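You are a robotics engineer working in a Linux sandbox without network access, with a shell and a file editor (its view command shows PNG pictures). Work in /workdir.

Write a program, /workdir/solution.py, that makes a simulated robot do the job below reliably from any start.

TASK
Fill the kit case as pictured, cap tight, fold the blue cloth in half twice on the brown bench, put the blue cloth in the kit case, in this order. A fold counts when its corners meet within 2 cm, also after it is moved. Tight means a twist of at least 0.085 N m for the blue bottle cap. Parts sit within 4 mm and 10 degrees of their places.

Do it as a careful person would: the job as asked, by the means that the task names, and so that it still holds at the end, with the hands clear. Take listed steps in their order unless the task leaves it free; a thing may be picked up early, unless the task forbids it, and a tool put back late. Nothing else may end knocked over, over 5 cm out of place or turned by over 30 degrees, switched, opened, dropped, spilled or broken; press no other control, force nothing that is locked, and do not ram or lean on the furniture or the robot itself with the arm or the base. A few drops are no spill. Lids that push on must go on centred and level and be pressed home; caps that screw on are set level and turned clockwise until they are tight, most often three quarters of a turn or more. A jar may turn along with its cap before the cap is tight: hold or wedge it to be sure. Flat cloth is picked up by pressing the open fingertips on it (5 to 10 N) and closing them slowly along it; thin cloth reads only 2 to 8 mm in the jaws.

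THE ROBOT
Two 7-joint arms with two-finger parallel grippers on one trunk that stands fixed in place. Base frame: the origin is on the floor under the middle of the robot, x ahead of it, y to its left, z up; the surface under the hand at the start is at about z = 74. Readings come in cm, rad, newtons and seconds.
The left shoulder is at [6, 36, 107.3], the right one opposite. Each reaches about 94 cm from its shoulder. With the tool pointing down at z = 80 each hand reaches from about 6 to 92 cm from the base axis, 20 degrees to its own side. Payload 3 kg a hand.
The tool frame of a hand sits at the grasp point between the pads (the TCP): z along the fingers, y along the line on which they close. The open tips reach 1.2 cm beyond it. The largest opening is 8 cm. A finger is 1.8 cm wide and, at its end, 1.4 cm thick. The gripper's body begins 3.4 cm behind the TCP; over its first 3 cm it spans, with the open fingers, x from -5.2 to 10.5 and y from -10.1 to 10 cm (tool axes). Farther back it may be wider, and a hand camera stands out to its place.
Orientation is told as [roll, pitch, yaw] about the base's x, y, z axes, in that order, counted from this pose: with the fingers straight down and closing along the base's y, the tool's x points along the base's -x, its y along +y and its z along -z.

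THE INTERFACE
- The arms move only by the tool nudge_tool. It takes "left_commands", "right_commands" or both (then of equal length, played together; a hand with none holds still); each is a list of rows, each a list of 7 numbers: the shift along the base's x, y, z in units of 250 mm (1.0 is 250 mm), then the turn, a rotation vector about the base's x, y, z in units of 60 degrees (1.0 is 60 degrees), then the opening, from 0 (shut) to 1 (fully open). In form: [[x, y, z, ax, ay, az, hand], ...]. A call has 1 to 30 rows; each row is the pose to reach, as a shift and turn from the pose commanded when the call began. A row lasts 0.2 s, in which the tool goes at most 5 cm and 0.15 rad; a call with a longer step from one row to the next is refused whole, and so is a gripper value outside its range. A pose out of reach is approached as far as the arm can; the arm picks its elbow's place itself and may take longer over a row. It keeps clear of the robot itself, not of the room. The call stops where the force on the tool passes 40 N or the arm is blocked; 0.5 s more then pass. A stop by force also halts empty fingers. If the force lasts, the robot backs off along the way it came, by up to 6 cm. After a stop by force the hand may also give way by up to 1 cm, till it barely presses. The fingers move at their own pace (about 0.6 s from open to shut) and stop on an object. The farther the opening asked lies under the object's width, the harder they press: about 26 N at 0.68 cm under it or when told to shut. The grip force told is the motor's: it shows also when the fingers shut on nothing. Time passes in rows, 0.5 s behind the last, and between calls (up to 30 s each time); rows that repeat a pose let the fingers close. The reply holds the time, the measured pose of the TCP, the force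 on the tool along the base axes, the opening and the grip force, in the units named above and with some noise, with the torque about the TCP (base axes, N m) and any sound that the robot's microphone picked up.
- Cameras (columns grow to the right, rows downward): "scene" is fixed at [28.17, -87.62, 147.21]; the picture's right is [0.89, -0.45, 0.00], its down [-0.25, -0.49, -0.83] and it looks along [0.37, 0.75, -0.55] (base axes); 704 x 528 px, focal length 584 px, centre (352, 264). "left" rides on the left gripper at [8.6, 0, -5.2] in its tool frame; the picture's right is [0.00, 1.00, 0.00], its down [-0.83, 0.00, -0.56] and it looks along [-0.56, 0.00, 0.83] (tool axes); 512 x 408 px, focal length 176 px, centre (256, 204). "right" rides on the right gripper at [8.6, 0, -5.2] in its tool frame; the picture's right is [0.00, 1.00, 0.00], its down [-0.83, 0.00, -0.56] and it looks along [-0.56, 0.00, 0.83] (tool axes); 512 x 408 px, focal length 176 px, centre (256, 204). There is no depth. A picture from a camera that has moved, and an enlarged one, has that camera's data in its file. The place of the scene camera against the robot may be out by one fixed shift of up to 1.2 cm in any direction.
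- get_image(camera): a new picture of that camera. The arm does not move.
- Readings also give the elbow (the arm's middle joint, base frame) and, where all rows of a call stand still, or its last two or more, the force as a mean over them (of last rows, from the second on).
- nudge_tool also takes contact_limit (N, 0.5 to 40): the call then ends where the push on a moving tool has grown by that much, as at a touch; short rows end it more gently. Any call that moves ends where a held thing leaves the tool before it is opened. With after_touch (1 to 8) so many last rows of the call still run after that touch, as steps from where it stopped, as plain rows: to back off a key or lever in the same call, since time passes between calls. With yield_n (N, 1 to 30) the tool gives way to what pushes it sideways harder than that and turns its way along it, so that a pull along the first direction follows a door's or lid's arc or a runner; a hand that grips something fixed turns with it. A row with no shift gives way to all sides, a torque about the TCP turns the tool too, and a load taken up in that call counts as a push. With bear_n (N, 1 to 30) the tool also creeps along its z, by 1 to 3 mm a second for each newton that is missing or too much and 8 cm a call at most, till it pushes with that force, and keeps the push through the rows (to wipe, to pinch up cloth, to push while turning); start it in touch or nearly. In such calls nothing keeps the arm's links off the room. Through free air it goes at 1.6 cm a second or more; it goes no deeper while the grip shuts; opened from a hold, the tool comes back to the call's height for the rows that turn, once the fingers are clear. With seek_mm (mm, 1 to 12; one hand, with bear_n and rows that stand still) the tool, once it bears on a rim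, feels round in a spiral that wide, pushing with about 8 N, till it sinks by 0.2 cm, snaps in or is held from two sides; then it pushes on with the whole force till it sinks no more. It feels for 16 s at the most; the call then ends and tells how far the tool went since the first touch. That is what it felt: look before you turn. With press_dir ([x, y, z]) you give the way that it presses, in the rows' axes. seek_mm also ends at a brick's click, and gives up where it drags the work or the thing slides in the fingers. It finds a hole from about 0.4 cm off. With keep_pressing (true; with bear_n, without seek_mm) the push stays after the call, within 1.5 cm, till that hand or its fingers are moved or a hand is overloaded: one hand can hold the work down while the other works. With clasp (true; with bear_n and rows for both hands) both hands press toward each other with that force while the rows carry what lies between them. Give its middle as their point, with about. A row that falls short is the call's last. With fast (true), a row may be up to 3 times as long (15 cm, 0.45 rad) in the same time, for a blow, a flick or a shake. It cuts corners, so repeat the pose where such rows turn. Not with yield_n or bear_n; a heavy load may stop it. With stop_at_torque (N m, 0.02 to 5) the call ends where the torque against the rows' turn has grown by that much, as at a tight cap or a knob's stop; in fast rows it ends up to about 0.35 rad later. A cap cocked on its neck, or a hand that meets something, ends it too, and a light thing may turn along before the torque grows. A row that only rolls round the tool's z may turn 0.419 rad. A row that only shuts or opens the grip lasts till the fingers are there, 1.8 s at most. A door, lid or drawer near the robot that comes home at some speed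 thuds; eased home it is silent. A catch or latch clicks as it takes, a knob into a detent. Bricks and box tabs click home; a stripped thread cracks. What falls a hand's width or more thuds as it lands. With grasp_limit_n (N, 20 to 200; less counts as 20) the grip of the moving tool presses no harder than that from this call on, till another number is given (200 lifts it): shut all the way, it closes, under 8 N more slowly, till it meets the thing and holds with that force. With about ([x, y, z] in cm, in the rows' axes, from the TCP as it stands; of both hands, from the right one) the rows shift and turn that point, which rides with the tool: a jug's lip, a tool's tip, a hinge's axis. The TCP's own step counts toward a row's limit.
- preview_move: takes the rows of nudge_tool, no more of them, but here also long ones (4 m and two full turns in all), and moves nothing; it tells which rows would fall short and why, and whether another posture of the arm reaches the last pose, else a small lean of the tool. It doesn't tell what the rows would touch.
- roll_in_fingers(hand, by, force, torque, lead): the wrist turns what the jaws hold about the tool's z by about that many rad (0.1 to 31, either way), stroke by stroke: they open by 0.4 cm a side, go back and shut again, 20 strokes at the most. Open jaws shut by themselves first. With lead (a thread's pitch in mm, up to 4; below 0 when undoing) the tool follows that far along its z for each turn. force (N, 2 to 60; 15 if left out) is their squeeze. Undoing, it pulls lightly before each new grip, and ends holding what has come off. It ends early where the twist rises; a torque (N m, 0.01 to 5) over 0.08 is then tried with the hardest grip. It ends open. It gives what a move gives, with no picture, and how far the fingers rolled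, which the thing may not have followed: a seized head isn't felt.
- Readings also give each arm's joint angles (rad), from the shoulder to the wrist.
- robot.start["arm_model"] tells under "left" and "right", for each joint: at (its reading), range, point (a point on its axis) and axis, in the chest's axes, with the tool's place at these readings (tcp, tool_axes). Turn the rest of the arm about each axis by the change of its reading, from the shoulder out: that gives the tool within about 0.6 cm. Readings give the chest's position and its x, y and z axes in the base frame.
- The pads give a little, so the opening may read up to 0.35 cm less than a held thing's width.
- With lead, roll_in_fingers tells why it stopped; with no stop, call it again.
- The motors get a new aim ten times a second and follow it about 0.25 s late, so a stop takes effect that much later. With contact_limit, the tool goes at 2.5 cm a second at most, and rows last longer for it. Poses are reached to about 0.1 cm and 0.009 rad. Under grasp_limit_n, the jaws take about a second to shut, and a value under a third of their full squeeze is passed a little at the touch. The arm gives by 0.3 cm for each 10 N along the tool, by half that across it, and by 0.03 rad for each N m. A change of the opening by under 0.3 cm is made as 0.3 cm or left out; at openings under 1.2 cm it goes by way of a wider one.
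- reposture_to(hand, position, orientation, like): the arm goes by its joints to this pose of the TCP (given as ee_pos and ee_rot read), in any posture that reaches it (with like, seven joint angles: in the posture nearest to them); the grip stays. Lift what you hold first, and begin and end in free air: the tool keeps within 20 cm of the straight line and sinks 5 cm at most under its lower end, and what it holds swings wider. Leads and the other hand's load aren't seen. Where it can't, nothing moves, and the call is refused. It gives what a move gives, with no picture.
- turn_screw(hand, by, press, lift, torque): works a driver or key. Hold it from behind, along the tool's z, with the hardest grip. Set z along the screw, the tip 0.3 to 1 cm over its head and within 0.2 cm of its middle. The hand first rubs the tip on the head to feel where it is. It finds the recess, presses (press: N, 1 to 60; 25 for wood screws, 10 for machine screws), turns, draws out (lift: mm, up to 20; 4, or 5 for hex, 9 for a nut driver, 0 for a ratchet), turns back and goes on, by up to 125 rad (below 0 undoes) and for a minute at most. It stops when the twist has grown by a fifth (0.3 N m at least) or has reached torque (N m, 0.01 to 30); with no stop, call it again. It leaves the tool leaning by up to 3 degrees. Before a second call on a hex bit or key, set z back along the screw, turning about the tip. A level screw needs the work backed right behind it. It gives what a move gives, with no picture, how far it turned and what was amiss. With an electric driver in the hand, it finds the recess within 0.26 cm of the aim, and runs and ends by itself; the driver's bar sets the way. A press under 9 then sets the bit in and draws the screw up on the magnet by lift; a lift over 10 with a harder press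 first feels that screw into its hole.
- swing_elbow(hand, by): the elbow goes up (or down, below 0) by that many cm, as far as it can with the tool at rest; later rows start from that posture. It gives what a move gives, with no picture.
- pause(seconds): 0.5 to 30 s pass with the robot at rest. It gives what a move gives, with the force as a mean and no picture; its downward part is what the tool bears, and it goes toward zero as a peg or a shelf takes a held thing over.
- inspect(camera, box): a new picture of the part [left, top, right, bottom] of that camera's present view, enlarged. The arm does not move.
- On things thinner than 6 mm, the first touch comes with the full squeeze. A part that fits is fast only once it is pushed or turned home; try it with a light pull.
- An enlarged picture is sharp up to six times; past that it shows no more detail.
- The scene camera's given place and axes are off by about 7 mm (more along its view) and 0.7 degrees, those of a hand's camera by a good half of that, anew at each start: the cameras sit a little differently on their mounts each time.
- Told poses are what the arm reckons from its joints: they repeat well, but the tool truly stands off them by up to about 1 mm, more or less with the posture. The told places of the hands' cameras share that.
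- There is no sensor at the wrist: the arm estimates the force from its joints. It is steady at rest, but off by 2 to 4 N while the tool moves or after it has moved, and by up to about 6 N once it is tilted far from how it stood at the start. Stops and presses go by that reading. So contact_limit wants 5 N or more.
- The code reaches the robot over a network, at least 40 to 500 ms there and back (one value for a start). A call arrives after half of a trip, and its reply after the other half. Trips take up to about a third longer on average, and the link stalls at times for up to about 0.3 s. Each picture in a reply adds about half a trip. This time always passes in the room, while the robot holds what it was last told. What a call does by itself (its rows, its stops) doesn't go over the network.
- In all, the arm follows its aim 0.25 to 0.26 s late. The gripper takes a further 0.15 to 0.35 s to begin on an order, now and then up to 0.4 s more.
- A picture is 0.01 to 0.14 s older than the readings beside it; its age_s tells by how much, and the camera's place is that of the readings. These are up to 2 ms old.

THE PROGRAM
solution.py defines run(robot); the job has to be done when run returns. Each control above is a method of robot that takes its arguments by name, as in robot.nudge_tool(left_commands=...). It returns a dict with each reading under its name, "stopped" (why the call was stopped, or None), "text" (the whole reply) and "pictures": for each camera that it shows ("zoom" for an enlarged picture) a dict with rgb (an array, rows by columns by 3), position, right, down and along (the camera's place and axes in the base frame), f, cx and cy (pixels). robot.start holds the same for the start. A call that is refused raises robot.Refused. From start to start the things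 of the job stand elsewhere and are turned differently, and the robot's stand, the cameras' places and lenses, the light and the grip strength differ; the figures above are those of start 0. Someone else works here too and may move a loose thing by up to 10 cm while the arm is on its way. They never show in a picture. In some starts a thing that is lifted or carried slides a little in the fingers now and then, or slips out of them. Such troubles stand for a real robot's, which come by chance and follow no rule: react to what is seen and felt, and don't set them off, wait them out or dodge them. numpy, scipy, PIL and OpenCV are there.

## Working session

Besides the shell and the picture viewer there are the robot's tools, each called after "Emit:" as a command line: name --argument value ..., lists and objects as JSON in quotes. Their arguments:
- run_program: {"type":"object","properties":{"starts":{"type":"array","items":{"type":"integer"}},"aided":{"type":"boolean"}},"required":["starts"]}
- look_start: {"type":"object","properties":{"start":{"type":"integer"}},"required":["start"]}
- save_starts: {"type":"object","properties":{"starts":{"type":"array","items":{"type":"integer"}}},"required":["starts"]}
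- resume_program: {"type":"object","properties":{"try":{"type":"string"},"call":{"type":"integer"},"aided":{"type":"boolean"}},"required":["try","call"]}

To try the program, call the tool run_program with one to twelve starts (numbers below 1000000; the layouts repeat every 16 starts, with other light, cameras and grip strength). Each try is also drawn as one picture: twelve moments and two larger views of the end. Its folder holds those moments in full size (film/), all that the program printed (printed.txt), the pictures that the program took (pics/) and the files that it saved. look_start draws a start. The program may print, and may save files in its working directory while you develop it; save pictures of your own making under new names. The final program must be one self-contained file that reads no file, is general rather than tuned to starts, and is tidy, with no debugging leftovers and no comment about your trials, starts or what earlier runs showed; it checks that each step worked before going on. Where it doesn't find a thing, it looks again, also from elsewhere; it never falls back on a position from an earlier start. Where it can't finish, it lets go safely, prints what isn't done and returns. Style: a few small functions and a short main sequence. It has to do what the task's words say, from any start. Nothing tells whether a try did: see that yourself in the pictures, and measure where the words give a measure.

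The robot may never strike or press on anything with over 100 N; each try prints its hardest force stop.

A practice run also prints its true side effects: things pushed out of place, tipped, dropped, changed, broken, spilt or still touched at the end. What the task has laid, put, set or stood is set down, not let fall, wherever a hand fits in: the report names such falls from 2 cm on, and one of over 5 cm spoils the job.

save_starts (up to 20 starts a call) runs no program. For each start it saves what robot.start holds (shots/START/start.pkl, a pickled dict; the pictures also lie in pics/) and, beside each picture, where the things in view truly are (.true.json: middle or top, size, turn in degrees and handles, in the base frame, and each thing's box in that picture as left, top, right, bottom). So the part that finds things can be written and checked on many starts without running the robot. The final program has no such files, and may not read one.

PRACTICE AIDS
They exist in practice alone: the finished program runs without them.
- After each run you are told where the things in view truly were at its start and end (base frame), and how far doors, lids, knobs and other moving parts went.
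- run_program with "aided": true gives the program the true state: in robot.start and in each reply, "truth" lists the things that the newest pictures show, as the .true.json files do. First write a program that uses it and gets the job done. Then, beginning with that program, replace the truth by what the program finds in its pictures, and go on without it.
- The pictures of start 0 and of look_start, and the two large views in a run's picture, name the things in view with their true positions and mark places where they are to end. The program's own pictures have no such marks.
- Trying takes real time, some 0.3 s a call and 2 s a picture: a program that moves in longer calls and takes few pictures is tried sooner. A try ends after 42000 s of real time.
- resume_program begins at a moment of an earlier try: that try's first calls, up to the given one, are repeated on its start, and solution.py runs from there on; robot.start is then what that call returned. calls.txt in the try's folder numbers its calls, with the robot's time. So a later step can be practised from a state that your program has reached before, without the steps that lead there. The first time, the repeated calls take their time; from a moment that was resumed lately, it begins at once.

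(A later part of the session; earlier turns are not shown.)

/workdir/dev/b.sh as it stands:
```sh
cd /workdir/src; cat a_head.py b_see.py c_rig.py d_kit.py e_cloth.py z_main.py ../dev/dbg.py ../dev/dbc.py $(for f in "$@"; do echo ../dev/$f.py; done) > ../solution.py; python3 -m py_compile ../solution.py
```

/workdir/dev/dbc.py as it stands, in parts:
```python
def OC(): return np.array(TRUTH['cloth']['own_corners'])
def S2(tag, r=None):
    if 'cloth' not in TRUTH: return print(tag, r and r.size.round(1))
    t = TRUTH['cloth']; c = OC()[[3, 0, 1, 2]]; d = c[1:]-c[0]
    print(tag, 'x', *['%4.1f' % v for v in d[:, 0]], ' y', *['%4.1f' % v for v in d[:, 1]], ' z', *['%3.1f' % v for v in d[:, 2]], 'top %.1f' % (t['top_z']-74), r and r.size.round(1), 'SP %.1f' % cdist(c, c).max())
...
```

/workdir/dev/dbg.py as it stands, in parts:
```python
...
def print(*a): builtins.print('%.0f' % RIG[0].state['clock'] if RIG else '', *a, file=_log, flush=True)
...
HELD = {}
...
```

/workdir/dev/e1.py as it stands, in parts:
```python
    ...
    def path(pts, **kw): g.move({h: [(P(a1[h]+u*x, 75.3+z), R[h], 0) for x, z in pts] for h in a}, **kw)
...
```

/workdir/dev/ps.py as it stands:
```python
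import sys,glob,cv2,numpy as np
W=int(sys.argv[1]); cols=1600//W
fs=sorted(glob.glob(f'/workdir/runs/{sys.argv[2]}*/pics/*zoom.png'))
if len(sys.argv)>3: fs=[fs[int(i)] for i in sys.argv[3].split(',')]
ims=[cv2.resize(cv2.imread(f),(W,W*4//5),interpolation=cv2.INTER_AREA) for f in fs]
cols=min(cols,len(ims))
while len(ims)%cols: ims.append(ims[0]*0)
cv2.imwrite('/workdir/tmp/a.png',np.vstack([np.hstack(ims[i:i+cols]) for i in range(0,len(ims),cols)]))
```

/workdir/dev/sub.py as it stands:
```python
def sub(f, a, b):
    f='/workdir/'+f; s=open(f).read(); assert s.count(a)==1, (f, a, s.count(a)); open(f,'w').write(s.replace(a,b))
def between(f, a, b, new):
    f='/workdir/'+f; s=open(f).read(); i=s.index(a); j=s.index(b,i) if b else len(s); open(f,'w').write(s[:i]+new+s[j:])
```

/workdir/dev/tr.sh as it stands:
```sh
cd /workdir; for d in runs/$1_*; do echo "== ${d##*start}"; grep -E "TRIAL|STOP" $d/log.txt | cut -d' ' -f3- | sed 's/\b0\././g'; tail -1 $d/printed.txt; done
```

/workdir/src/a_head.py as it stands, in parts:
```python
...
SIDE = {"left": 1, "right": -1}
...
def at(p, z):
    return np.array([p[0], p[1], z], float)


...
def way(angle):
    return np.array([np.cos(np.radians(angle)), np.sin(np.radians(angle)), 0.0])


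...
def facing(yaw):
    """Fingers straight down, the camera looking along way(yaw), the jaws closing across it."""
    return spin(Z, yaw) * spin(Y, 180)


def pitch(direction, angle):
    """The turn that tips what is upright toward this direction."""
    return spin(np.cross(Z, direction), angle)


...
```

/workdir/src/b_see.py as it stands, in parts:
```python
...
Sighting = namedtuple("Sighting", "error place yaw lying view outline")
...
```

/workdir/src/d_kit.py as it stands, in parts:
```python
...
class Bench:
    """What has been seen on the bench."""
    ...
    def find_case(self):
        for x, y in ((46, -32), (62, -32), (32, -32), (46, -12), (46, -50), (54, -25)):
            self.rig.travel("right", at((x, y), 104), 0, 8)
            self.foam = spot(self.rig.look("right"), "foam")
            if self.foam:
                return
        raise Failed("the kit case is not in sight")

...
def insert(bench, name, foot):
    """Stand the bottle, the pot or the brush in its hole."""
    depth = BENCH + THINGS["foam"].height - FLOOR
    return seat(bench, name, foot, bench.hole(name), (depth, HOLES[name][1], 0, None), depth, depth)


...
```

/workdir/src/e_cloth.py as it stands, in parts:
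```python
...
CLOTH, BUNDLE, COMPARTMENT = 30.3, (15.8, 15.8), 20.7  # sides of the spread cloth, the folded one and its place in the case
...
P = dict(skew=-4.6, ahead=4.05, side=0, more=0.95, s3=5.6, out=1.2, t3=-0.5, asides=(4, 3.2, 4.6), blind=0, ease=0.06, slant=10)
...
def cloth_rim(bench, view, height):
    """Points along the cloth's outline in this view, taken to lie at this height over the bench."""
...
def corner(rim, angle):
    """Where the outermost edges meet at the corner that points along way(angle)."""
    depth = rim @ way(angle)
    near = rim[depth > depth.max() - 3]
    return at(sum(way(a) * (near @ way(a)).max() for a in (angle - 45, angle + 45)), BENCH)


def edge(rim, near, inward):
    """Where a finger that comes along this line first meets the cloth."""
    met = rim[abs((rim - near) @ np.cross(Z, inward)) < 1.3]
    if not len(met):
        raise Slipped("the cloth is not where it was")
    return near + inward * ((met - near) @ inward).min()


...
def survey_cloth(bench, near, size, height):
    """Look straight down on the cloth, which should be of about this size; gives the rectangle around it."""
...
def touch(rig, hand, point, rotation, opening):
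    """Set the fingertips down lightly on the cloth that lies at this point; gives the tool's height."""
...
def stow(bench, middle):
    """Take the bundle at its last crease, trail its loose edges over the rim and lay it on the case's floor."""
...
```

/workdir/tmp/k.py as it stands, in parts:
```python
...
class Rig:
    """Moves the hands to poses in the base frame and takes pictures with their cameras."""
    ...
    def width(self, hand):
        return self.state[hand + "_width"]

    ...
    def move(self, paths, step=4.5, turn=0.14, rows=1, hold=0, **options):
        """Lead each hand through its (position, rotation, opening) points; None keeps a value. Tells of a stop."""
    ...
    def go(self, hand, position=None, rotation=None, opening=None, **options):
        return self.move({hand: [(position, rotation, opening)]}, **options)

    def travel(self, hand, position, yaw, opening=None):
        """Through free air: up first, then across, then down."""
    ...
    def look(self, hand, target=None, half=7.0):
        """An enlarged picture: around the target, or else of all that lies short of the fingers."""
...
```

Emit:
run_program --starts '[1,13,17,29]' --aided true

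```text
start 1: the program ran to its end; ended at 437 s after 185 calls; force stops 0; side effects: none; picture: runs/167_start1/film.png
truly, at the start (base frame, cm): silver dip bottle middle [55.4, 30.1, 77.6], turned 78.0 degrees; red polish pot middle [65.5, 22.0, 76.1], turned 85.0 degrees; round brush middle [71.9, 18.4, 79.2], turned 70.0 degrees; blue bottle cap middle [52.2, 22.5, 74.8], turned 43.0 degrees; white pot lid middle [76.3, 31.2, 74.5], turned -166.0 degrees; blue cloth middle [60.6, -1.2, 74.0], its own corners [[44.3, 13.9, 74.1], [45.5, -16.3, 74.1], [75.9, -15.7, 74.1], [74.7, 14.5, 74.1]], 100% lying open; brown bench top [79.0, -2.0, 74.0], turned -90.0 degrees; kit case top [61.0, -32.0, 74.4], turned -90.0 degrees; kit case middle [64.0, -32.0, 75.5], turned -90.0 degrees; brush block middle [71.9, 18.4, 75.2], turned -110.0 degrees
truly, at the end (base frame, cm): silver dip bottle middle [55.4, 30.1, 77.6], turned 78.0 degrees; red polish pot middle [65.5, 22.0, 76.1], turned 85.0 degrees; round brush middle [71.9, 18.4, 79.2], turned 70.0 degrees; blue bottle cap middle [52.2, 22.5, 74.8], turned 43.0 degrees; white pot lid middle [76.3, 31.2, 74.5], turned -166.0 degrees; blue cloth middle [61.3, -2.2, 74.1], its own corners [[46.3, 13.2, 74.1], [46.3, -16.3, 74.1], [75.9, -17.2, 74.1], [75.9, 13.0, 74.1]], 100% lying open; brown bench top [79.0, -2.0, 74.0], turned -90.0 degrees; kit case top [61.0, -32.0, 74.4], turned -90.0 degrees; brush block middle [71.9, 18.4, 75.2], turned -110.0 degrees; kit case middle [64.0, -32.0, 75.5], turned -90.0 degrees

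start 13: the program ran to its end; ended at 382 s after 181 calls; force stops 0; side effects: none; picture: runs/167_start13/film.png
truly, at the start (base frame, cm): silver dip bottle middle [49.0, 33.3, 77.6], turned 43.0 degrees; red polish pot middle [53.9, 23.8, 76.1], turned -135.0 degrees; round brush middle [63.9, 19.2, 79.2], turned 95.0 degrees; blue bottle cap middle [47.2, 21.2, 74.8], turned 39.0 degrees; white pot lid middle [64.6, 34.8, 74.5], turned 169.0 degrees; blue cloth middle [57.0, -3.2, 74.0], its own corners [[39.2, 10.1, 74.1], [43.6, -19.8, 74.1], [73.7, -16.0, 74.1], [69.4, 13.9, 74.1]], 100% lying open; brown bench top [69.0, -2.0, 74.0], turned -90.0 degrees; kit case top [51.0, -32.0, 74.4], turned -90.0 degrees; kit case middle [54.0, -32.0, 75.5], turned -90.0 degrees; brush block middle [63.9, 19.2, 75.2], turned -85.0 degrees
truly, at the end (base frame, cm): silver dip bottle middle [49.0, 33.3, 77.6], turned 43.0 degrees; red polish pot middle [53.9, 23.8, 76.1], turned -135.0 degrees; round brush middle [63.9, 19.2, 79.2], turned 95.0 degrees; blue bottle cap middle [47.2, 21.2, 74.8], turned 39.0 degrees; white pot lid middle [64.6, 34.8, 74.5], turned 169.0 degrees; blue cloth middle [51.2, -2.4, 74.1], its own corners [[36.1, 13.0, 74.1], [36.2, -16.5, 74.2], [65.7, -17.6, 74.1], [65.8, 12.7, 74.1]], 100% lying open; brown bench top [69.0, -2.0, 74.0], turned -90.0 degrees; kit case top [51.0, -32.0, 74.4], turned -90.0 degrees; kit case middle [54.0, -32.0, 75.5], turned -90.0 degrees; brush block middle [63.9, 19.2, 75.2], turned -85.0 degrees

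start 17: the program ran to its end; ended at 428 s after 186 calls; force stops 0; side effects: none; picture: runs/167_start17/film.png
truly, at the start (base frame, cm): silver dip bottle middle [55.4, 30.1, 77.6], turned 78.0 degrees; red polish pot middle [65.5, 22.0, 76.1], turned 85.0 degrees; round brush middle [71.9, 18.4, 79.2], turned 70.0 degrees; blue bottle cap middle [52.2, 22.5, 74.8], turned 43.0 degrees; white pot lid middle [76.3, 31.2, 74.5], turned -166.0 degrees; blue cloth middle [60.6, -1.2, 74.0], its own corners [[44.3, 13.9, 74.1], [45.5, -16.3, 74.1], [75.9, -15.7, 74.1], [74.7, 14.5, 74.1]], 100% lying open; brown bench top [79.0, -2.0, 74.0], turned -90.0 degrees; kit case top [61.0, -32.0, 74.4], turned -90.0 degrees; kit case middle [64.0, -32.0, 75.5], turned -90.0 degrees; brush block middle [71.9, 18.4, 75.2], turned -110.0 degrees; care kit leaflet middle [99.2, -2.7, 87.3], turned -89.0 degrees
truly, at the end (base frame, cm): silver dip bottle middle [55.4, 30.1, 77.6], turned 78.0 degrees; red polish pot middle [65.5, 22.0, 76.1], turned 85.0 degrees; round brush middle [71.9, 18.4, 79.2], turned 70.0 degrees; blue bottle cap middle [52.2, 22.5, 74.8], turned 43.0 degrees; white pot lid middle [76.3, 31.2, 74.5], turned -166.0 degrees; blue cloth middle [61.1, -1.8, 74.1], its own corners [[45.7, 13.1, 74.4], [46.5, -16.1, 74.1], [76.1, -16.5, 74.1], [75.1, 13.6, 74.1]], 100% lying open; brown bench top [79.0, -2.0, 74.0], turned -90.0 degrees; kit case top [61.0, -32.0, 74.4], turned -90.0 degrees; brush block middle [71.9, 18.4, 75.2], turned -110.0 degrees; kit case middle [64.0, -32.0, 75.5], turned -90.0 degrees

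start 29: the program ran to its end; ended at 434 s after 191 calls; force stops 1, the hardest at 40 N; side effects: none; picture: runs/167_start29/film.png
truly, at the start (base frame, cm): silver dip bottle middle [49.0, 33.4, 77.6], turned 43.0 degrees; red polish pot middle [53.9, 23.8, 76.1], turned -135.0 degrees; round brush middle [63.9, 19.2, 79.2], turned 95.0 degrees; blue bottle cap middle [47.2, 21.2, 74.8], turned 39.0 degrees; white pot lid middle [64.5, 34.8, 74.5], turned 169.0 degrees; blue cloth middle [57.0, -3.2, 74.0], its own corners [[39.2, 10.2, 74.1], [43.6, -19.8, 74.1], [73.7, -16.0, 74.1], [69.4, 13.9, 74.1]], 100% lying open; brown bench top [69.0, -2.0, 74.0], turned -90.0 degrees; kit case top [51.0, -32.0, 74.4], turned -90.0 degrees; kit case middle [54.0, -32.0, 75.5], turned -90.0 degrees; brush block middle [63.9, 19.2, 75.2], turned -85.0 degrees; care kit leaflet middle [88.5, 1.6, 87.3], turned -79.0 degrees
truly, at the end (base frame, cm): silver dip bottle middle [49.0, 33.4, 77.6], turned 43.0 degrees; red polish pot middle [53.9, 23.8, 76.1], turned -135.0 degrees; round brush middle [63.9, 19.2, 79.2], turned 95.0 degrees; blue bottle cap middle [47.2, 21.2, 74.8], turned 39.0 degrees; white pot lid middle [64.5, 34.8, 74.5], turned 169.0 degrees; blue cloth middle [49.9, -2.4, 74.1], its own corners [[35.6, 13.3, 74.4], [35.6, -16.0, 74.1], [63.8, -18.1, 74.1], [65.0, 12.1, 74.1]], 100% lying open; brown bench top [69.0, -2.0, 74.0], turned -90.0 degrees; kit case top [51.0, -32.0, 74.4], turned -90.0 degrees; kit case middle [54.0, -32.0, 75.5], turned -90.0 degrees; brush block middle [63.9, 19.2, 75.2], turned -85.0 degrees
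```

```bash
cd /workdir; sh dev/tr.sh 167 | cut -c1-130
```

```text
== 1
.5 4.5 .2 -.8 0 r#52+0 t0.9/.13F5=.23 l#59+0 t0.9/.14F5=.23 R -6 -22 -12 10 L -1 24 -15 5
.5 4.5 .2 -.3 0 r#81+0 t0.4/.15F5=.23 l#88+0 t0.1/.15F5=.23 R -2 -24 -12 8 L -4 24 -13 5
.5 4.5 .2 -1.3 0 r#112+3 t1.2/.09F9=.23 l#119+0 t1.2/.11F7=.23 R -1 -23 -11 8 L -1 23 -12 6
.5 4.5 .2 .2 0 r#141+0 t0.2/.19F7=.23 l#148+0 t0.2/.17F5=.23 R -1 -22 -13 10 L -2 24 -13 6
.5 4.5 .2 -1.8 0 r#171+2 t1.7/.11F6=.23 l#178+0 t2.0/.15F6=.23 R -4 -23 -10 9 L -3 24 -12 4
== 13
.5 4.5 .2 -.8 0 r#49+0 t0.9/.14F5=.19 l#56+0 t1.0/.14F4=.23 R -4 -23 -12 9 L -1 23 -14 7
.5 4.5 .2 -.3 0 r#77+0 t0.5/.16F5=.19 l#84+0 t0.1/.17F5=.23 R -1 -26 -11 8 L -2 24 -13 6
.5 4.5 .2 -1.3 0 r#107+1 t1.3/.10F13=.23 l#114+0 t1.5/.12F1=.23 R -4 -23 -12 9 L -3 22 -14 4
.5 4.5 .2 .2 0 r#136+0 t0.1/.15F4=.19 l#143+0 t0.4/.21F3=.23 R -4 -24 -12 8 L -4 22 -13 0
.5 4.5 .2 -1.8 0 r#165+2 t1.9/.15F8=.19 l#174+2 t1.8/.14F5=.19 R -2 -25 -11 6 L -1 21 -12 0
== 17
.5 4.5 .2 -.8 .45 r#53+0 t0.6/.20F7=.2 l#60+0 t0.9/.09F5=.23 R -1 -25 -13 10 L -6 23 -11 3
.5 4.5 .2 -.3 .45 r#81+0 t0.2/.19F6=.2 l#88+0 t0.3/.14F4=.2 R -4 -25 -13 10 L -6 26 -11 3
.5 4.5 .2 -1.3 .45 r#111+1 t1.2/.16F10=.23 l#118+0 t1.3/.10F6=.23 R -4 -25 -13 10 L -9 23 -10 3
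#147 stopped in row 10 (left hand): the held thing left the tool; the commanded pose is now the measured one
.5 4.5 .2 .2 .45 r#141+0 t0.0/.21F3=.2 l#149+1 t0.0/.15F5=.2 R -5 -24 -12 10 L -5 25 -10 3
.5 4.5 .2 -1.8 .45 r#171+0 t1.8/.22F7=.23 l#179+1 t1.8/.13F10=.23 R -1 -23 -14 10 L -11 23 -9 3
== 29
.5 4.5 .2 -.8 .45 r#43+0 t0.9/.16F5=.22 l#50+0 t0.8/.15F6=.22 R -1 -24 -11 7 L -3 24 -11 5
.5 4.5 .2 -.3 .45 r#69+0 t0.6/.16F6=.18 l#80+4 t0.3/.16F2=.18 R -1 -26 -12 9 L -6 25 -13 4
#102 stopped in row 2 (right hand): the force on the tool passed its limit at 40 N (the readings are from after the stop); the com
#110 stopped in row 10 (left hand): the held thing left the tool; the commanded pose is now the measured one
.5 4.5 .2 -1.3 .45 r#104+3 t1.2/.13F5=.22 l#116+5 t1.2/.13F2=.18 R -1 -22 -6 -1 L -8 25 -11 5
.5 4.5 .2 .2 .45 r#137+0 t0.2/.18F6=.22 l#144+0 t0.1/.18F4=.18 R -1 -17 -10 -6 L -6 26 -12 5
.5 4.5 .2 -1.8 .45 r#172+6 t1.8/.14F2=.22 l#184+5 t1.7/.12F3=.18 R 0 -20 0 -7 L -6 24 -11 6
```

```bash
cd /workdir && cp src/e_cloth.py dev/e_cloth_v9.py && for s in 0 4 10 12 16 26 28 29; do echo "$s: $(grep '  shut' runs/163_start$s/log.txt | tail -1) :: $(grep inspect runs/163_start$s/calls.txt | awk '{printf "%s ", $1}' | rev | cut -d' ' -f1-10 | rev)"; done
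cat > dev/r.py <<'E'

def run(robot):
    robot.start['pictures'] = {h: robot.get_image(camera=h)['pictures'][h] for h in SIDE}
    rig = Rig(robot); rig.look('right'); bench = Bench(rig); bench.foam = Sighting(0, at((50, 0), 74), 0, 0, 0, 0)
    bundle = survey_cloth(bench, np.array(TRUTH['cloth']['centre']), BUNDLE, 0.5)
    u, v, taken = way(bundle.yaw), way(bundle.yaw + 90), facing(bundle.yaw)
    near = corner(bundle.rim, bundle.yaw + 135) + P["s3"] * u - CLOTH / 2 * v
    rig.travel('left', at(bundle.middle + 24 * Y + 2 * X, 92), -90, 8)
    rig.go('left', at(bundle.middle + 22 * Y + 2 * X, 84), pitch(Y, 65) * facing(-90))
    rotation = pitch(v, P['t3']) * taken; hand = 'right'; span = 8
    rig.travel(hand, at(near + 2 * v, 86), bundle.yaw, span)
    outside = edge(cloth_rim(bench, rig.look(hand, near, 9), 0.8), near, v) - P['out'] * v
    def show(tag):
        rig.look('left', bundle.middle, 10); S2(tag); print('   ', OC()[3], rig.state['right_contact_force'])
    z = touch(rig, hand, outside + span / 2 * v, rotation, span); show('touch')
    rig.go(hand, at(outside + span / 2 * v, z), hold=1); pin = outside + 8.9 * v
    rig.go(hand, at(pin - span / 2 * v, z), step=0.2); show('drag')
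    for a, b in ((8, 6), (6, 4), (4, 2), (2, 0)):
        rig.move({hand: [(at(pin - w / 2 * v, z - 0.35), rotation, w) for w in np.linspace(a, b, 5)]}, hold=1, contact_limit=25); show('w%d' % b)
    rig.go(hand, at(pin, z + 0.3), rotation, 0, hold=2); show('up')
    rig.go(hand, at(pin, z + 3), rotation, 0, hold=2); show('up')
E
sh dev/b.sh r
```

```text
0: 228   shut #101 right t0.5/0.27=0.55 :: 
4: 232   shut #109 right t0.8/0.25=0.41 :: 
10: 256   shut #105 right t0.6/0.24=0.43 :: 
12: 249   shut #101 right t0.4/0.30=0.34 :: 
16: 214   shut #101 right t0.8/0.14=0.42 :: 
26: 264   shut #107 right t0.7/0.26=0.4 :: 
28: 224   shut #102 right t0.3/0.25=0.4 :: 
29: 204   shut #97 right t0.5/0.27=0.33 :: bash: rev: command not found
bash: rev: command not found
bash: rev: command not found
bash: rev: command not found
bash: rev: command not found
bash: rev: command not found
bash: rev: command not found
bash: rev: command not found
bash: rev: command not found
bash: rev: command not found
bash: rev: command not found
bash: rev: command not found
bash: rev: command not found
bash: rev: command not found
bash: rev: command not found
bash: rev: command not found
```

Emit:
resume_program --try "163_start29" --call 87 --aided true

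```text
start 29: the program ran to its end; ended at 226 s after 29 calls; force stops 0; side effects: silver cloth is still touched; picture: runs/168_start29/film.png
truly, at the start (base frame, cm): silver dip bottle middle [49.0, 33.4, 77.6], turned 43.0 degrees; red polish pot middle [53.9, 23.8, 76.1], turned -135.0 degrees; round brush middle [63.9, 19.2, 79.2], turned 95.0 degrees; blue bottle cap middle [47.2, 21.2, 74.8], turned 39.0 degrees; white pot lid middle [64.5, 34.8, 74.5], turned 169.0 degrees; blue cloth middle [57.0, -3.2, 74.0], its own corners [[39.2, 10.2, 74.1], [43.6, -19.8, 74.1], [73.7, -16.0, 74.1], [69.4, 13.9, 74.1]], 100% lying open; brown bench top [69.0, -2.0, 74.0], turned -90.0 degrees; kit case top [51.0, -32.0, 74.4], turned -90.0 degrees; kit case middle [54.0, -32.0, 75.5], turned -90.0 degrees; brush block middle [63.9, 19.2, 75.2], turned -85.0 degrees; care kit leaflet middle [88.5, 1.6, 87.3], turned -79.0 degrees
truly, at the end (base frame, cm): silver dip bottle middle [49.0, 33.4, 77.6], turned 43.0 degrees; red polish pot middle [53.9, 23.8, 76.1], turned -135.0 degrees; round brush middle [63.9, 19.2, 79.2], turned 95.0 degrees; blue bottle cap middle [47.2, 21.2, 74.8], turned 39.0 degrees; white pot lid middle [64.5, 34.8, 74.5], turned 169.0 degrees; blue cloth middle [49.4, 8.0, 76.1], its own corners [[41.7, 13.2, 74.1], [42.0, 13.2, 74.6], [42.0, 13.0, 74.7], [42.2, 13.4, 74.1]], 19% lying open; brown bench top [69.0, -2.0, 74.0], turned -90.0 degrees; brush block middle [63.9, 19.2, 75.2], turned -85.0 degrees; kit case middle [54.0, -32.0, 75.5], turned -90.0 degrees; care kit leaflet middle [88.5, 1.6, 87.3], turned -79.0 degrees
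```

```bash
cd /workdir && cat runs/168*/log.txt; python3 dev/ps.py 400 168 -8,-7,-6,-5,-4,-3,-2,-1
```

```text
197 fold2 x -0.5 -0.1 -0.4  y -0.2 -0.3 -0.8  z 0.1 0.7 0.9 top 3.4 [15.6 15.8] SP 1.3
211 touch x -0.5 -0.1 -0.4  y -0.2 -0.3 -0.8  z 0.1 0.7 0.8 top 3.4 None SP 1.2
211     [42.9 13.5 74.1] [-1.4, -0.7, -0.5]
214 drag x -0.5 -0.2 -0.4  y -0.1 -0.2 -0.5  z 0.1 0.6 0.7 top 3.3 None SP 0.9
214     [42.9 13.9 74.1] [-0.6, 0.9, 0.7]
216 w6 x -0.5 -0.2 -0.4  y -0.2 -0.2 -0.5  z 0.1 0.7 0.8 top 3.2 None SP 1.0
216     [43.  13.8 74.1] [-1.1, -1.7, 7.2]
218 w4 x -0.5 -0.2 -0.3  y -0.1 -0.2 -0.4  z 0.1 0.7 0.8 top 3.1 None SP 0.9
218     [43.  13.9 74.1] [-0.6, -2.8, 8.8]
221 w2 x -0.6 -0.3 -0.4  y -0.1 -0.2 -0.3  z 0.1 0.6 0.7 top 3.1 None SP 0.9
221     [43.  13.7 74.1] [0.1, -3.5, 7.7]
223 w0 x -0.5 -0.2 -0.2  y -0.1 -0.1  0.0  z 0.0 0.6 0.7 top 3.1 None SP 0.8
223     [42.8 14.1 74.1] [0.1, -3.1, 7.9]
224 up x -0.6 -0.3 -0.2  y -0.2 -0.2 -0.2  z 0.0 0.6 0.6 top 3.4 None SP 0.7
224     [42.3 14.2 74.1] [-1.3, 0.1, -0.9]
226 up x -0.5 -0.2 -0.2  y -0.2 -0.2 -0.4  z 0.0 0.5 0.6 top 6.2 None SP 0.7
226     [42.2 13.4 74.1] [-0.5, 0.5, -0.7]
```

View /workdir/tmp/a.png

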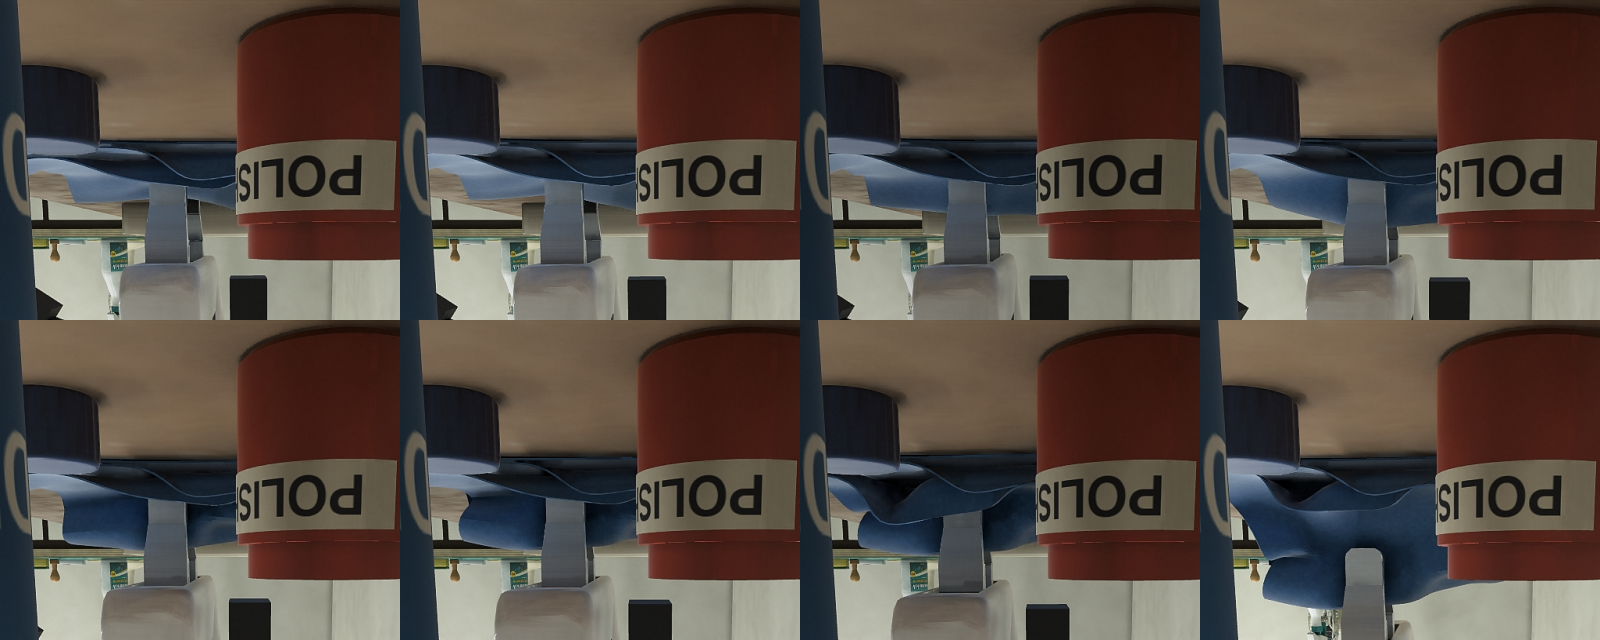

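```bash
cd /workdir && cat > dev/r.py <<'E'

CUTS = (8, 0)
def pinch(rig, hand, outside, v, rotation, span, depth, drag):
    mm = lambda a: ' '.join('%d' % round(10 * x) for x in a); out = []
    def show(tag):
        rig.look(hand, outside + 12 * v, 10); c = OC()[[3, 0, 1, 2]]; HELD.setdefault('c0', c); d = c - HELD['c0']
        out.append('%s %s|%s' % (tag, mm(d[:, 0]), mm(d[:, 1])))
    z = touch(rig, hand, outside + span / 2 * v, rotation, span); show('touch')
    rig.go(hand, at(outside + span / 2 * v, z), hold=1); pin = outside + (span + drag) * v
    rig.go(hand, at(pin - span / 2 * v, z), step=0.2); show('drag')
    for a, b in zip(CUTS, CUTS[1:]):
        st = rig.move({hand: [(at(pin - w / 2 * v, z - depth), rotation, w) for w in np.linspace(a, b, 2 + int(2 * (a - b)))]}, hold=3, contact_limit=25); show('w%d%s' % (b, '!' * bool(st)))
    rig.go(hand, at(pin, z + 0.3), rotation, 0, hold=2); show('up'); print('; '.join(out[1:]), rig.width(hand))
    return pin
def run(robot):
    robot.start['pictures'] = {h: robot.get_image(camera=h)['pictures'][h] for h in SIDE}
    rig = Rig(robot); rig.look('right'); bench = Bench(rig); middle = np.array(TRUTH['cloth']['centre']); bench.find_case(); P['asides'] = ()
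    stow(bench, middle)
E
sh dev/b.sh r
```

```text
(no output)
```

Emit:
resume_program --try "163_start29" --call 87 --aided true

```text
start 29: the program ran to its end; ended at 257 s after 47 calls; force stops 0; side effects: none; picture: runs/169_start29/film.png
truly, at the start (base frame, cm): silver dip bottle middle [49.0, 33.4, 77.6], turned 43.0 degrees; red polish pot middle [53.9, 23.8, 76.1], turned -135.0 degrees; round brush middle [63.9, 19.2, 79.2], turned 95.0 degrees; blue bottle cap middle [47.2, 21.2, 74.8], turned 39.0 degrees; white pot lid middle [64.5, 34.8, 74.5], turned 169.0 degrees; blue cloth middle [57.0, -3.2, 74.0], its own corners [[39.2, 10.2, 74.1], [43.6, -19.8, 74.1], [73.7, -16.0, 74.1], [69.4, 13.9, 74.1]], 100% lying open; brown bench top [69.0, -2.0, 74.0], turned -90.0 degrees; kit case top [51.0, -32.0, 74.4], turned -90.0 degrees; kit case middle [54.0, -32.0, 75.5], turned -90.0 degrees; brush block middle [63.9, 19.2, 75.2], turned -85.0 degrees; care kit leaflet middle [88.5, 1.6, 87.3], turned -79.0 degrees
truly, at the end (base frame, cm): silver dip bottle middle [49.0, 33.4, 77.6], turned 43.0 degrees; red polish pot middle [53.9, 23.8, 76.1], turned -135.0 degrees; round brush middle [63.9, 19.2, 79.2], turned 95.0 degrees; blue bottle cap middle [47.2, 21.2, 74.8], turned 39.0 degrees; white pot lid middle [64.5, 34.8, 74.5], turned 169.0 degrees; blue cloth middle [50.9, -33.0, 75.3], its own corners [[43.4, -26.6, 74.6], [44.2, -26.6, 75.4], [43.6, -27.4, 75.5], [43.8, -26.2, 74.5]], 23% lying open; brown bench top [69.0, -2.0, 74.0], turned -90.0 degrees; kit case top [51.0, -32.0, 74.4], turned -90.0 degrees; kit case middle [54.0, -32.0, 75.5], turned -90.0 degrees
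```

Emit:
resume_program --try "163_start4" --call 99 --aided true

```text
start 4: the program ran to its end; ended at 275 s after 34 calls; force stops 0; side effects: none; picture: runs/170_start4/film.png
truly, at the start (base frame, cm): silver dip bottle middle [42.5, 38.1, 77.6], turned -62.0 degrees; red polish pot middle [51.6, 26.2, 76.1], turned -141.0 degrees; round brush middle [58.8, 34.0, 79.2], turned 97.0 degrees; blue bottle cap middle [57.8, 27.0, 74.8], turned -94.0 degrees; white pot lid middle [41.2, 30.8, 74.5], turned 141.0 degrees; blue cloth middle [49.1, 2.2, 74.0], its own corners [[33.4, 17.9, 74.1], [33.5, -12.3, 74.1], [63.8, -12.9, 74.1], [63.8, 17.4, 74.1]], 100% lying open; brown bench top [64.0, 3.0, 74.0], turned -90.0 degrees; kit case top [46.0, -27.0, 74.4], turned -90.0 degrees; brush block middle [58.8, 34.0, 75.2], turned -83.0 degrees; kit case middle [49.0, -27.0, 75.5], turned -90.0 degrees; care kit leaflet middle [85.4, 14.3, 87.3], turned -95.0 degrees
truly, at the end (base frame, cm): silver dip bottle middle [42.5, 38.1, 77.6], turned -62.0 degrees; red polish pot middle [51.6, 26.2, 76.1], turned -141.0 degrees; round brush middle [58.8, 34.0, 79.2], turned 97.0 degrees; blue bottle cap middle [57.8, 27.0, 74.8], turned -94.0 degrees; white pot lid middle [41.2, 30.8, 74.5], turned 141.0 degrees; blue cloth middle [46.1, -27.2, 75.3], its own corners [[38.4, -20.6, 74.6], [39.2, -20.6, 75.0], [38.8, -21.8, 75.2], [38.6, -20.6, 74.5]], 23% lying open; brown bench top [64.0, 3.0, 74.0], turned -90.0 degrees; kit case top [46.0, -27.0, 74.4], turned -90.0 degrees; kit case middle [49.0, -27.0, 75.5], turned -90.0 degrees; brush block middle [58.8, 34.0, 75.2], turned -83.0 degrees
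```

Emit:
resume_program --try "163_start12" --call 91 --aided true

```text
start 12: the program ran to its end; ended at 295 s after 31 calls; force stops 0; side effects: none; picture: runs/171_start12/film.png
truly, at the start (base frame, cm): silver dip bottle middle [64.6, 27.9, 77.6], turned -18.0 degrees; red polish pot middle [48.7, 21.5, 76.1], turned 161.0 degrees; round brush middle [70.7, 20.5, 79.2], turned 67.0 degrees; blue bottle cap middle [58.5, 32.6, 74.8], turned -101.0 degrees; white pot lid middle [44.9, 28.4, 74.5], turned -148.0 degrees; blue cloth middle [49.7, -7.0, 74.0], its own corners [[31.3, 5.4, 74.1], [37.2, -24.3, 74.1], [67.1, -18.9, 74.1], [61.2, 10.8, 74.1]], 100% lying open; brown bench top [64.0, -7.0, 74.0], turned -90.0 degrees; kit case top [46.0, -37.0, 74.4], turned -90.0 degrees; brush block middle [70.7, 20.5, 75.2], turned -113.0 degrees; care kit leaflet middle [84.4, -12.3, 87.3], turned -87.0 degrees; kit case middle [49.0, -37.0, 75.5], turned -90.0 degrees
truly, at the end (base frame, cm): silver dip bottle middle [64.6, 27.9, 77.6], turned -18.0 degrees; red polish pot middle [48.7, 21.5, 76.1], turned 161.0 degrees; round brush middle [70.7, 20.5, 79.2], turned 67.0 degrees; blue bottle cap middle [58.5, 32.6, 74.8], turned -101.0 degrees; white pot lid middle [44.9, 28.4, 74.5], turned -148.0 degrees; blue cloth middle [45.6, -37.0, 75.1], its own corners [[37.9, -30.2, 74.6], [39.0, -30.1, 75.2], [38.3, -31.4, 75.2], [38.0, -30.1, 74.6]], 24% lying open; brown bench top [64.0, -7.0, 74.0], turned -90.0 degrees; kit case top [46.0, -37.0, 74.4], turned -90.0 degrees; kit case middle [49.0, -37.0, 75.5], turned -90.0 degrees; care kit leaflet middle [84.4, -12.3, 87.3], turned -87.0 degrees
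```

```bash
cd /workdir; cat runs/169*/log.txt runs/17[01]*/log.txt
```

```text
198 fold2 x -0.5 -0.1 -0.4  y -0.2 -0.3 -0.8  z 0.1 0.7 0.9 top 3.4 [15.7 15.7] SP 1.3
215 drag 0 0 -1 0|4 5 5 8; w0 -1 -2 -3 0|5 7 7 14; up -1 -2 -3 0|11 12 13 20 1.22
219   shut #23 UNJAM u1.26
241 drag -3 -5 -6 -8|8 4 5 9; w0 0 -4 -2 1|20 17 19 18; up 0 -3 -2 1|22 19 21 21 0.44
257 case  x -0.4  0.4 -0.2  y -0.4 -0.4 -1.2  z 0.1 0.9 1.0 top 4.6 [15.3 14.5] SP 1.6
236 fold2 x -0.1  0.4 -0.1  y  0.1 -0.3 -1.0  z 0.1 0.8 0.9 top 3.3 [15.4 15.5] SP 1.4
254 drag 2 2 1 1|6 6 6 8; w0 5 4 4 7|17 17 17 18; up 4 3 3 6|19 20 21 20 0.33
275 case  x -0.2  0.6  0.2  y  0.0  0.0 -1.2  z 0.1 0.5 0.7 top 4.6 [15.3 14.4] SP 1.4
250 fold2 x -0.3  0.1 -0.2  y -0.1  0.1 -0.7  z 0.1 0.8 0.8 top 3.3 [16.1 16.5] SP 1.1
273 drag 2 2 1 0|6 6 6 9; w0 6 6 6 5|20 20 20 17; up 9 8 9 6|25 26 26 22 0.4
294 case  x -0.1  1.0  0.3  y -0.1  0.0 -1.3  z 0.0 0.6 0.6 top 3.8 [16.3 15.3] SP 1.5
```

```bash
cd /workdir && for n in $(ls runs | cut -c1-3 | sort -u | awk '$1>=100'); do f=$(ls -d runs/${n}_* | head -1)/solution.py; c=$(ls -d runs/${n}_* | wc -l); [ $c -ge 4 ] && echo "$n($c) $(grep -o '4: (8[^)]*)' $f) $(grep -m1 '^P = ' $f | grep -oE '(t3|s3|out|more)=[-0-9.]*' | tr '\n' ' ') $(grep '^VS = ' $f | cut -c6-170 | sed 's/dict//g')"; done
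```

```text
100(12) 4: (8, 0.2, 0.8) more=0.6 s3=4.5 t3=0.7  
106(12) 4: (8, 0.2, 0.8) more=0.6 s3=4.5 t3=0.7  [(jam=9)]
107(4) 4: (8, 0.2, 0.8) more=0.6 s3=4.5 t3=0.7  
123(12) 4: (8, 0.45, 0.8) more=0.7 s3=4.5 t3=1.3 out=0.7  [()]; BN = []
132(12) 4: (8, 0.45, 0.8) more=-0.8 s3=4.5 t3=-1.2 out=0.7  [(a=5.8), (a=6.6)]
133(12) 4: (8, 0.35, 0.8) more=0.7 s3=4.5 t3=-0.7 out=0.5  [(side=0.0, skew=-3.3), (side=0.3, skew=-2.9)]
144(12) 4: (8, 0.35, 0.8) more=1.5 s3=4.5 t3=-0.7 out=0.5  [()]
148(12) 4: (8, 0.35, 0.8) more=1.05 s3=4.8 t3=-0.5 out=0.5  [(drift=2.0), (pre=1.3, out=1.2)]
149(12) 4: (8, 0.35, 0.8) more=1.05 s3=4.8 t3=-0.5 out=1.2  [(pre=1.3, out=1.2), (pre=1.8, out=1.8)]
150(8) 4: (8, 0.35, 1.3, 0.8)  
151(12) 4: (8, 0.35, 1.3, 0.8)  
152(12) 4: (8, 0.35, 1.3, 0.8) more=0.85  [(ahead=4.6, path=((4, 4.5, 15), (1.5, 2.8, 20), (0, 1.5, 20)), open=((-2.75, 1.7, 10),), w=5, rows=4, off=((-5.5, 1.0, 0), (-5.5, 5, 0), (-3, 14, 0))),
153(12) 4: (8, 0.35, 1.3, 0.8) more=0.85  [()]
154(12) 4: (8, 0.35, 1.3, 0.8) more=0.95 s3=4.8 out=1.2 t3=-0.5  [(s3=5.6), (s3=6.6)]
155(12) 4: (8, 0.35, 1.3, 0.8) more=0.95 s3=5.6 out=1.2 t3=-0.5  [(s3=4.4, ease=0), (s3=4.4, ease=0.1)]
156(12) 4: (8, 0.35, 1.3, 0.8) more=0.95 s3=5.6 out=1.2 t3=-0.5  [(s3=4.4, redo=0), (s3=4.4, redo=2), (s3=5.6, redo=4)]
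159(12) 4: (8, 0.35, 0.9, 0.8) more=0.95 s3=5.6 out=1.2 t3=-0.5  [(s3=4.4, blind=1), (s3=4.4, blind=1, ease=0.08, redo=1), (redo=2, spread=1)]
160(6) 4: (8, 0.35, 0.9, 0.8) more=0.95 s3=5.6 out=1.2 t3=-0.5  
162(12) 4: (8, 0.35, 0.9, 0.8) more=0.95 s3=5.6 out=1.2 t3=-0.5  
163(12) 4: (8, 0.35, 0.9, 0.8, 0.85) more=0.95 s3=5.6 out=1.2 t3=-0.5  [(more=0.55, slant=0), (more=0.55, slant=0)]
166(4) 4: (8, 0.35, 0.9, 0.8, 0.85) more=0.95 s3=5.6 out=1.2 t3=-0.5  
167(4) 4: (8, 0.35, 0.9, 0.8, 0.85) more=0.95 s3=5.6 out=1.2 t3=-0.5  
```

```bash
cd /workdir && python3 - <<'E'
import sys; sys.path.insert(0,'dev')
from sub import *
sub('dev/r.py',"rotation, w) for w in np.linspace(a, b, 2 + int(2 * (a - b)))]}","rotation, max(0, 0.4 * np.floor(w / 0.4 - 0.01))) for w in np.linspace(a, b, 1 + int(7.5 * (a - b)))]}")
sub('dev/r.py',"CUTS = (8, 0)","CUTS = (8, 4, 0)")
E
sh dev/b.sh r
```

```text
(no output)
```

Emit:
resume_program --try "163_start29" --call 87 --aided true

```text
start 29: the program ran to its end; ended at 254 s after 32 calls; force stops 0; side effects: none; picture: runs/172_start29/film.png
truly, at the start (base frame, cm): silver dip bottle middle [49.0, 33.4, 77.6], turned 43.0 degrees; red polish pot middle [53.9, 23.8, 76.1], turned -135.0 degrees; round brush middle [63.9, 19.2, 79.2], turned 95.0 degrees; blue bottle cap middle [47.2, 21.2, 74.8], turned 39.0 degrees; white pot lid middle [64.5, 34.8, 74.5], turned 169.0 degrees; blue cloth middle [57.0, -3.2, 74.0], its own corners [[39.2, 10.2, 74.1], [43.6, -19.8, 74.1], [73.7, -16.0, 74.1], [69.4, 13.9, 74.1]], 100% lying open; brown bench top [69.0, -2.0, 74.0], turned -90.0 degrees; kit case top [51.0, -32.0, 74.4], turned -90.0 degrees; kit case middle [54.0, -32.0, 75.5], turned -90.0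 degrees; brush block middle [63.9, 19.2, 75.2], turned -85.0 degrees; care kit leaflet middle [88.5, 1.6, 87.3], turned -79.0 degrees
truly, at the end (base frame, cm): silver dip bottle middle [49.0, 33.4, 77.6], turned 43.0 degrees; red polish pot middle [53.9, 23.8, 76.1], turned -135.0 degrees; round brush middle [63.9, 19.2, 79.2], turned 95.0 degrees; blue bottle cap middle [47.2, 21.2, 74.8], turned 39.0 degrees; white pot lid middle [64.5, 34.8, 74.5], turned 169.0 degrees; blue cloth middle [50.9, -32.7, 75.1], its own corners [[42.9, -26.7, 74.6], [43.4, -26.6, 74.9], [43.3, -26.5, 75.0], [43.9, -26.1, 74.5]], 23% lying open; brown bench top [69.0, -2.0, 74.0], turned -90.0 degrees; kit case top [51.0, -32.0, 74.4], turned -90.0 degrees; kit case middle [54.0, -32.0, 75.5], turned -90.0 degrees
```

Emit:
resume_program --try "163_start4" --call 99 --aided true

```text
start 4: the program ran to its end; ended at 294 s after 38 calls; force stops 0; side effects: none; picture: runs/173_start4/film.png
truly, at the start (base frame, cm): silver dip bottle middle [42.5, 38.1, 77.6], turned -62.0 degrees; red polish pot middle [51.6, 26.2, 76.1], turned -141.0 degrees; round brush middle [58.8, 34.0, 79.2], turned 97.0 degrees; blue bottle cap middle [57.8, 27.0, 74.8], turned -94.0 degrees; white pot lid middle [41.2, 30.8, 74.5], turned 141.0 degrees; blue cloth middle [49.1, 2.2, 74.0], its own corners [[33.4, 17.9, 74.1], [33.5, -12.3, 74.1], [63.8, -12.9, 74.1], [63.8, 17.4, 74.1]], 100% lying open; brown bench top [64.0, 3.0, 74.0], turned -90.0 degrees; kit case top [46.0, -27.0, 74.4], turned -90.0 degrees; brush block middle [58.8, 34.0, 75.2], turned -83.0 degrees; kit case middle [49.0, -27.0, 75.5], turned -90.0 degrees; care kit leaflet middle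 [85.4, 14.3, 87.3], turned -95.0 degrees
truly, at the end (base frame, cm): silver dip bottle middle [42.5, 38.1, 77.6], turned -62.0 degrees; red polish pot middle [51.6, 26.2, 76.1], turned -141.0 degrees; round brush middle [58.8, 34.0, 79.2], turned 97.0 degrees; blue bottle cap middle [57.8, 27.0, 74.8], turned -94.0 degrees; white pot lid middle [41.2, 30.8, 74.5], turned 141.0 degrees; blue cloth middle [46.0, -27.5, 75.3], its own corners [[38.5, -20.7, 74.6], [39.0, -20.9, 75.2], [38.8, -22.0, 75.4], [38.5, -20.7, 74.5]], 23% lying open; brown bench top [64.0, 3.0, 74.0], turned -90.0 degrees; kit case top [46.0, -27.0, 74.4], turned -90.0 degrees; kit case middle [49.0, -27.0, 75.5], turned -90.0 degrees; brush block middle [58.8, 34.0, 75.2], turned -83.0 degrees
```

Emit:
resume_program --try "163_start12" --call 91 --aided true

```text
start 12: the program ran to its end; ended at 309 s after 34 calls; force stops 0; side effects: none; picture: runs/174_start12/film.png
truly, at the start (base frame, cm): silver dip bottle middle [64.6, 27.9, 77.6], turned -18.0 degrees; red polish pot middle [48.7, 21.5, 76.1], turned 161.0 degrees; round brush middle [70.7, 20.5, 79.2], turned 67.0 degrees; blue bottle cap middle [58.5, 32.6, 74.8], turned -101.0 degrees; white pot lid middle [44.9, 28.4, 74.5], turned -148.0 degrees; blue cloth middle [49.7, -7.0, 74.0], its own corners [[31.3, 5.4, 74.1], [37.2, -24.3, 74.1], [67.1, -18.9, 74.1], [61.2, 10.8, 74.1]], 100% lying open; brown bench top [64.0, -7.0, 74.0], turned -90.0 degrees; kit case top [46.0, -37.0, 74.4], turned -90.0 degrees; brush block middle [70.7, 20.5, 75.2], turned -113.0 degrees; care kit leaflet middle [84.4, -12.3, 87.3], turned -87.0 degrees; kit case middle [49.0, -37.0, 75.5], turned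 -90.0 degrees
truly, at the end (base frame, cm): silver dip bottle middle [64.6, 27.9, 77.6], turned -18.0 degrees; red polish pot middle [48.7, 21.5, 76.1], turned 161.0 degrees; round brush middle [70.7, 20.5, 79.2], turned 67.0 degrees; blue bottle cap middle [58.5, 32.6, 74.8], turned -101.0 degrees; white pot lid middle [44.9, 28.4, 74.5], turned -148.0 degrees; blue cloth middle [45.6, -37.2, 75.0], its own corners [[37.7, -30.5, 74.7], [38.6, -30.6, 75.3], [38.0, -32.0, 75.1], [38.0, -30.4, 74.6]], 25% lying open; brown bench top [64.0, -7.0, 74.0], turned -90.0 degrees; kit case top [46.0, -37.0, 74.4], turned -90.0 degrees; kit case middle [49.0, -37.0, 75.5], turned -90.0 degrees; care kit leaflet middle [84.4, -12.3, 87.3], turned -87.0 degrees
```

```bash
cd /workdir; cat runs/17[234]*/log.txt
```

```text
198 fold2 x -0.5 -0.1 -0.4  y -0.2 -0.3 -0.8  z 0.1 0.7 0.9 top 3.4 [15.7 15.8] SP 1.3
238 drag 1 1 0 1|5 6 6 9; w4 1 1 1 1|4 5 5 7; w0 -1 -1 -1 2|3 6 6 12; up -1 -1 -2 2|8 12 13 19 0.52
253 case  x -1.0 -0.5 -0.6  y -0.6 -0.5 -0.4  z 0.1 0.4 0.5 top 3.3 [15.5 14.8] SP 1.2
236 fold2 x -0.1  0.4 -0.1  y  0.1 -0.3 -1.0  z 0.1 0.8 0.9 top 3.3 [15.5 15.5] SP 1.4
272 drag 2 2 1 1|9 8 8 9; w4 2 2 1 2|8 7 7 8; w0 3 2 3 7|18 18 20 18; up 4 3 3 6|21 21 22 19 0.33
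294 case  x  0.0  0.5  0.3  y  0.0 -0.2 -1.3  z 0.1 0.7 0.9 top 4.5 [15.6 14. ] SP 1.6
250 fold2 x -0.3  0.1 -0.2  y -0.1  0.1 -0.7  z 0.1 0.8 0.8 top 3.3 [16.1 16.5] SP 1.1
278 STOP #22 stopped in row 17 (right hand): the held thing left the tool; the commanded pose is now the measured one
287 drag 0 1 0 2|1 2 2 7; w4 1 1 1 3|0 0 0 6; w0! 3 3 2 4|6 6 6 9; up 7 7 7 7|25 26 26 23 0.68
308 case  x -0.3  0.6  0.0  y -0.1 -0.2 -1.6  z 0.1 0.7 0.5 top 3.6 [16.2 15.2] SP 1.7
```

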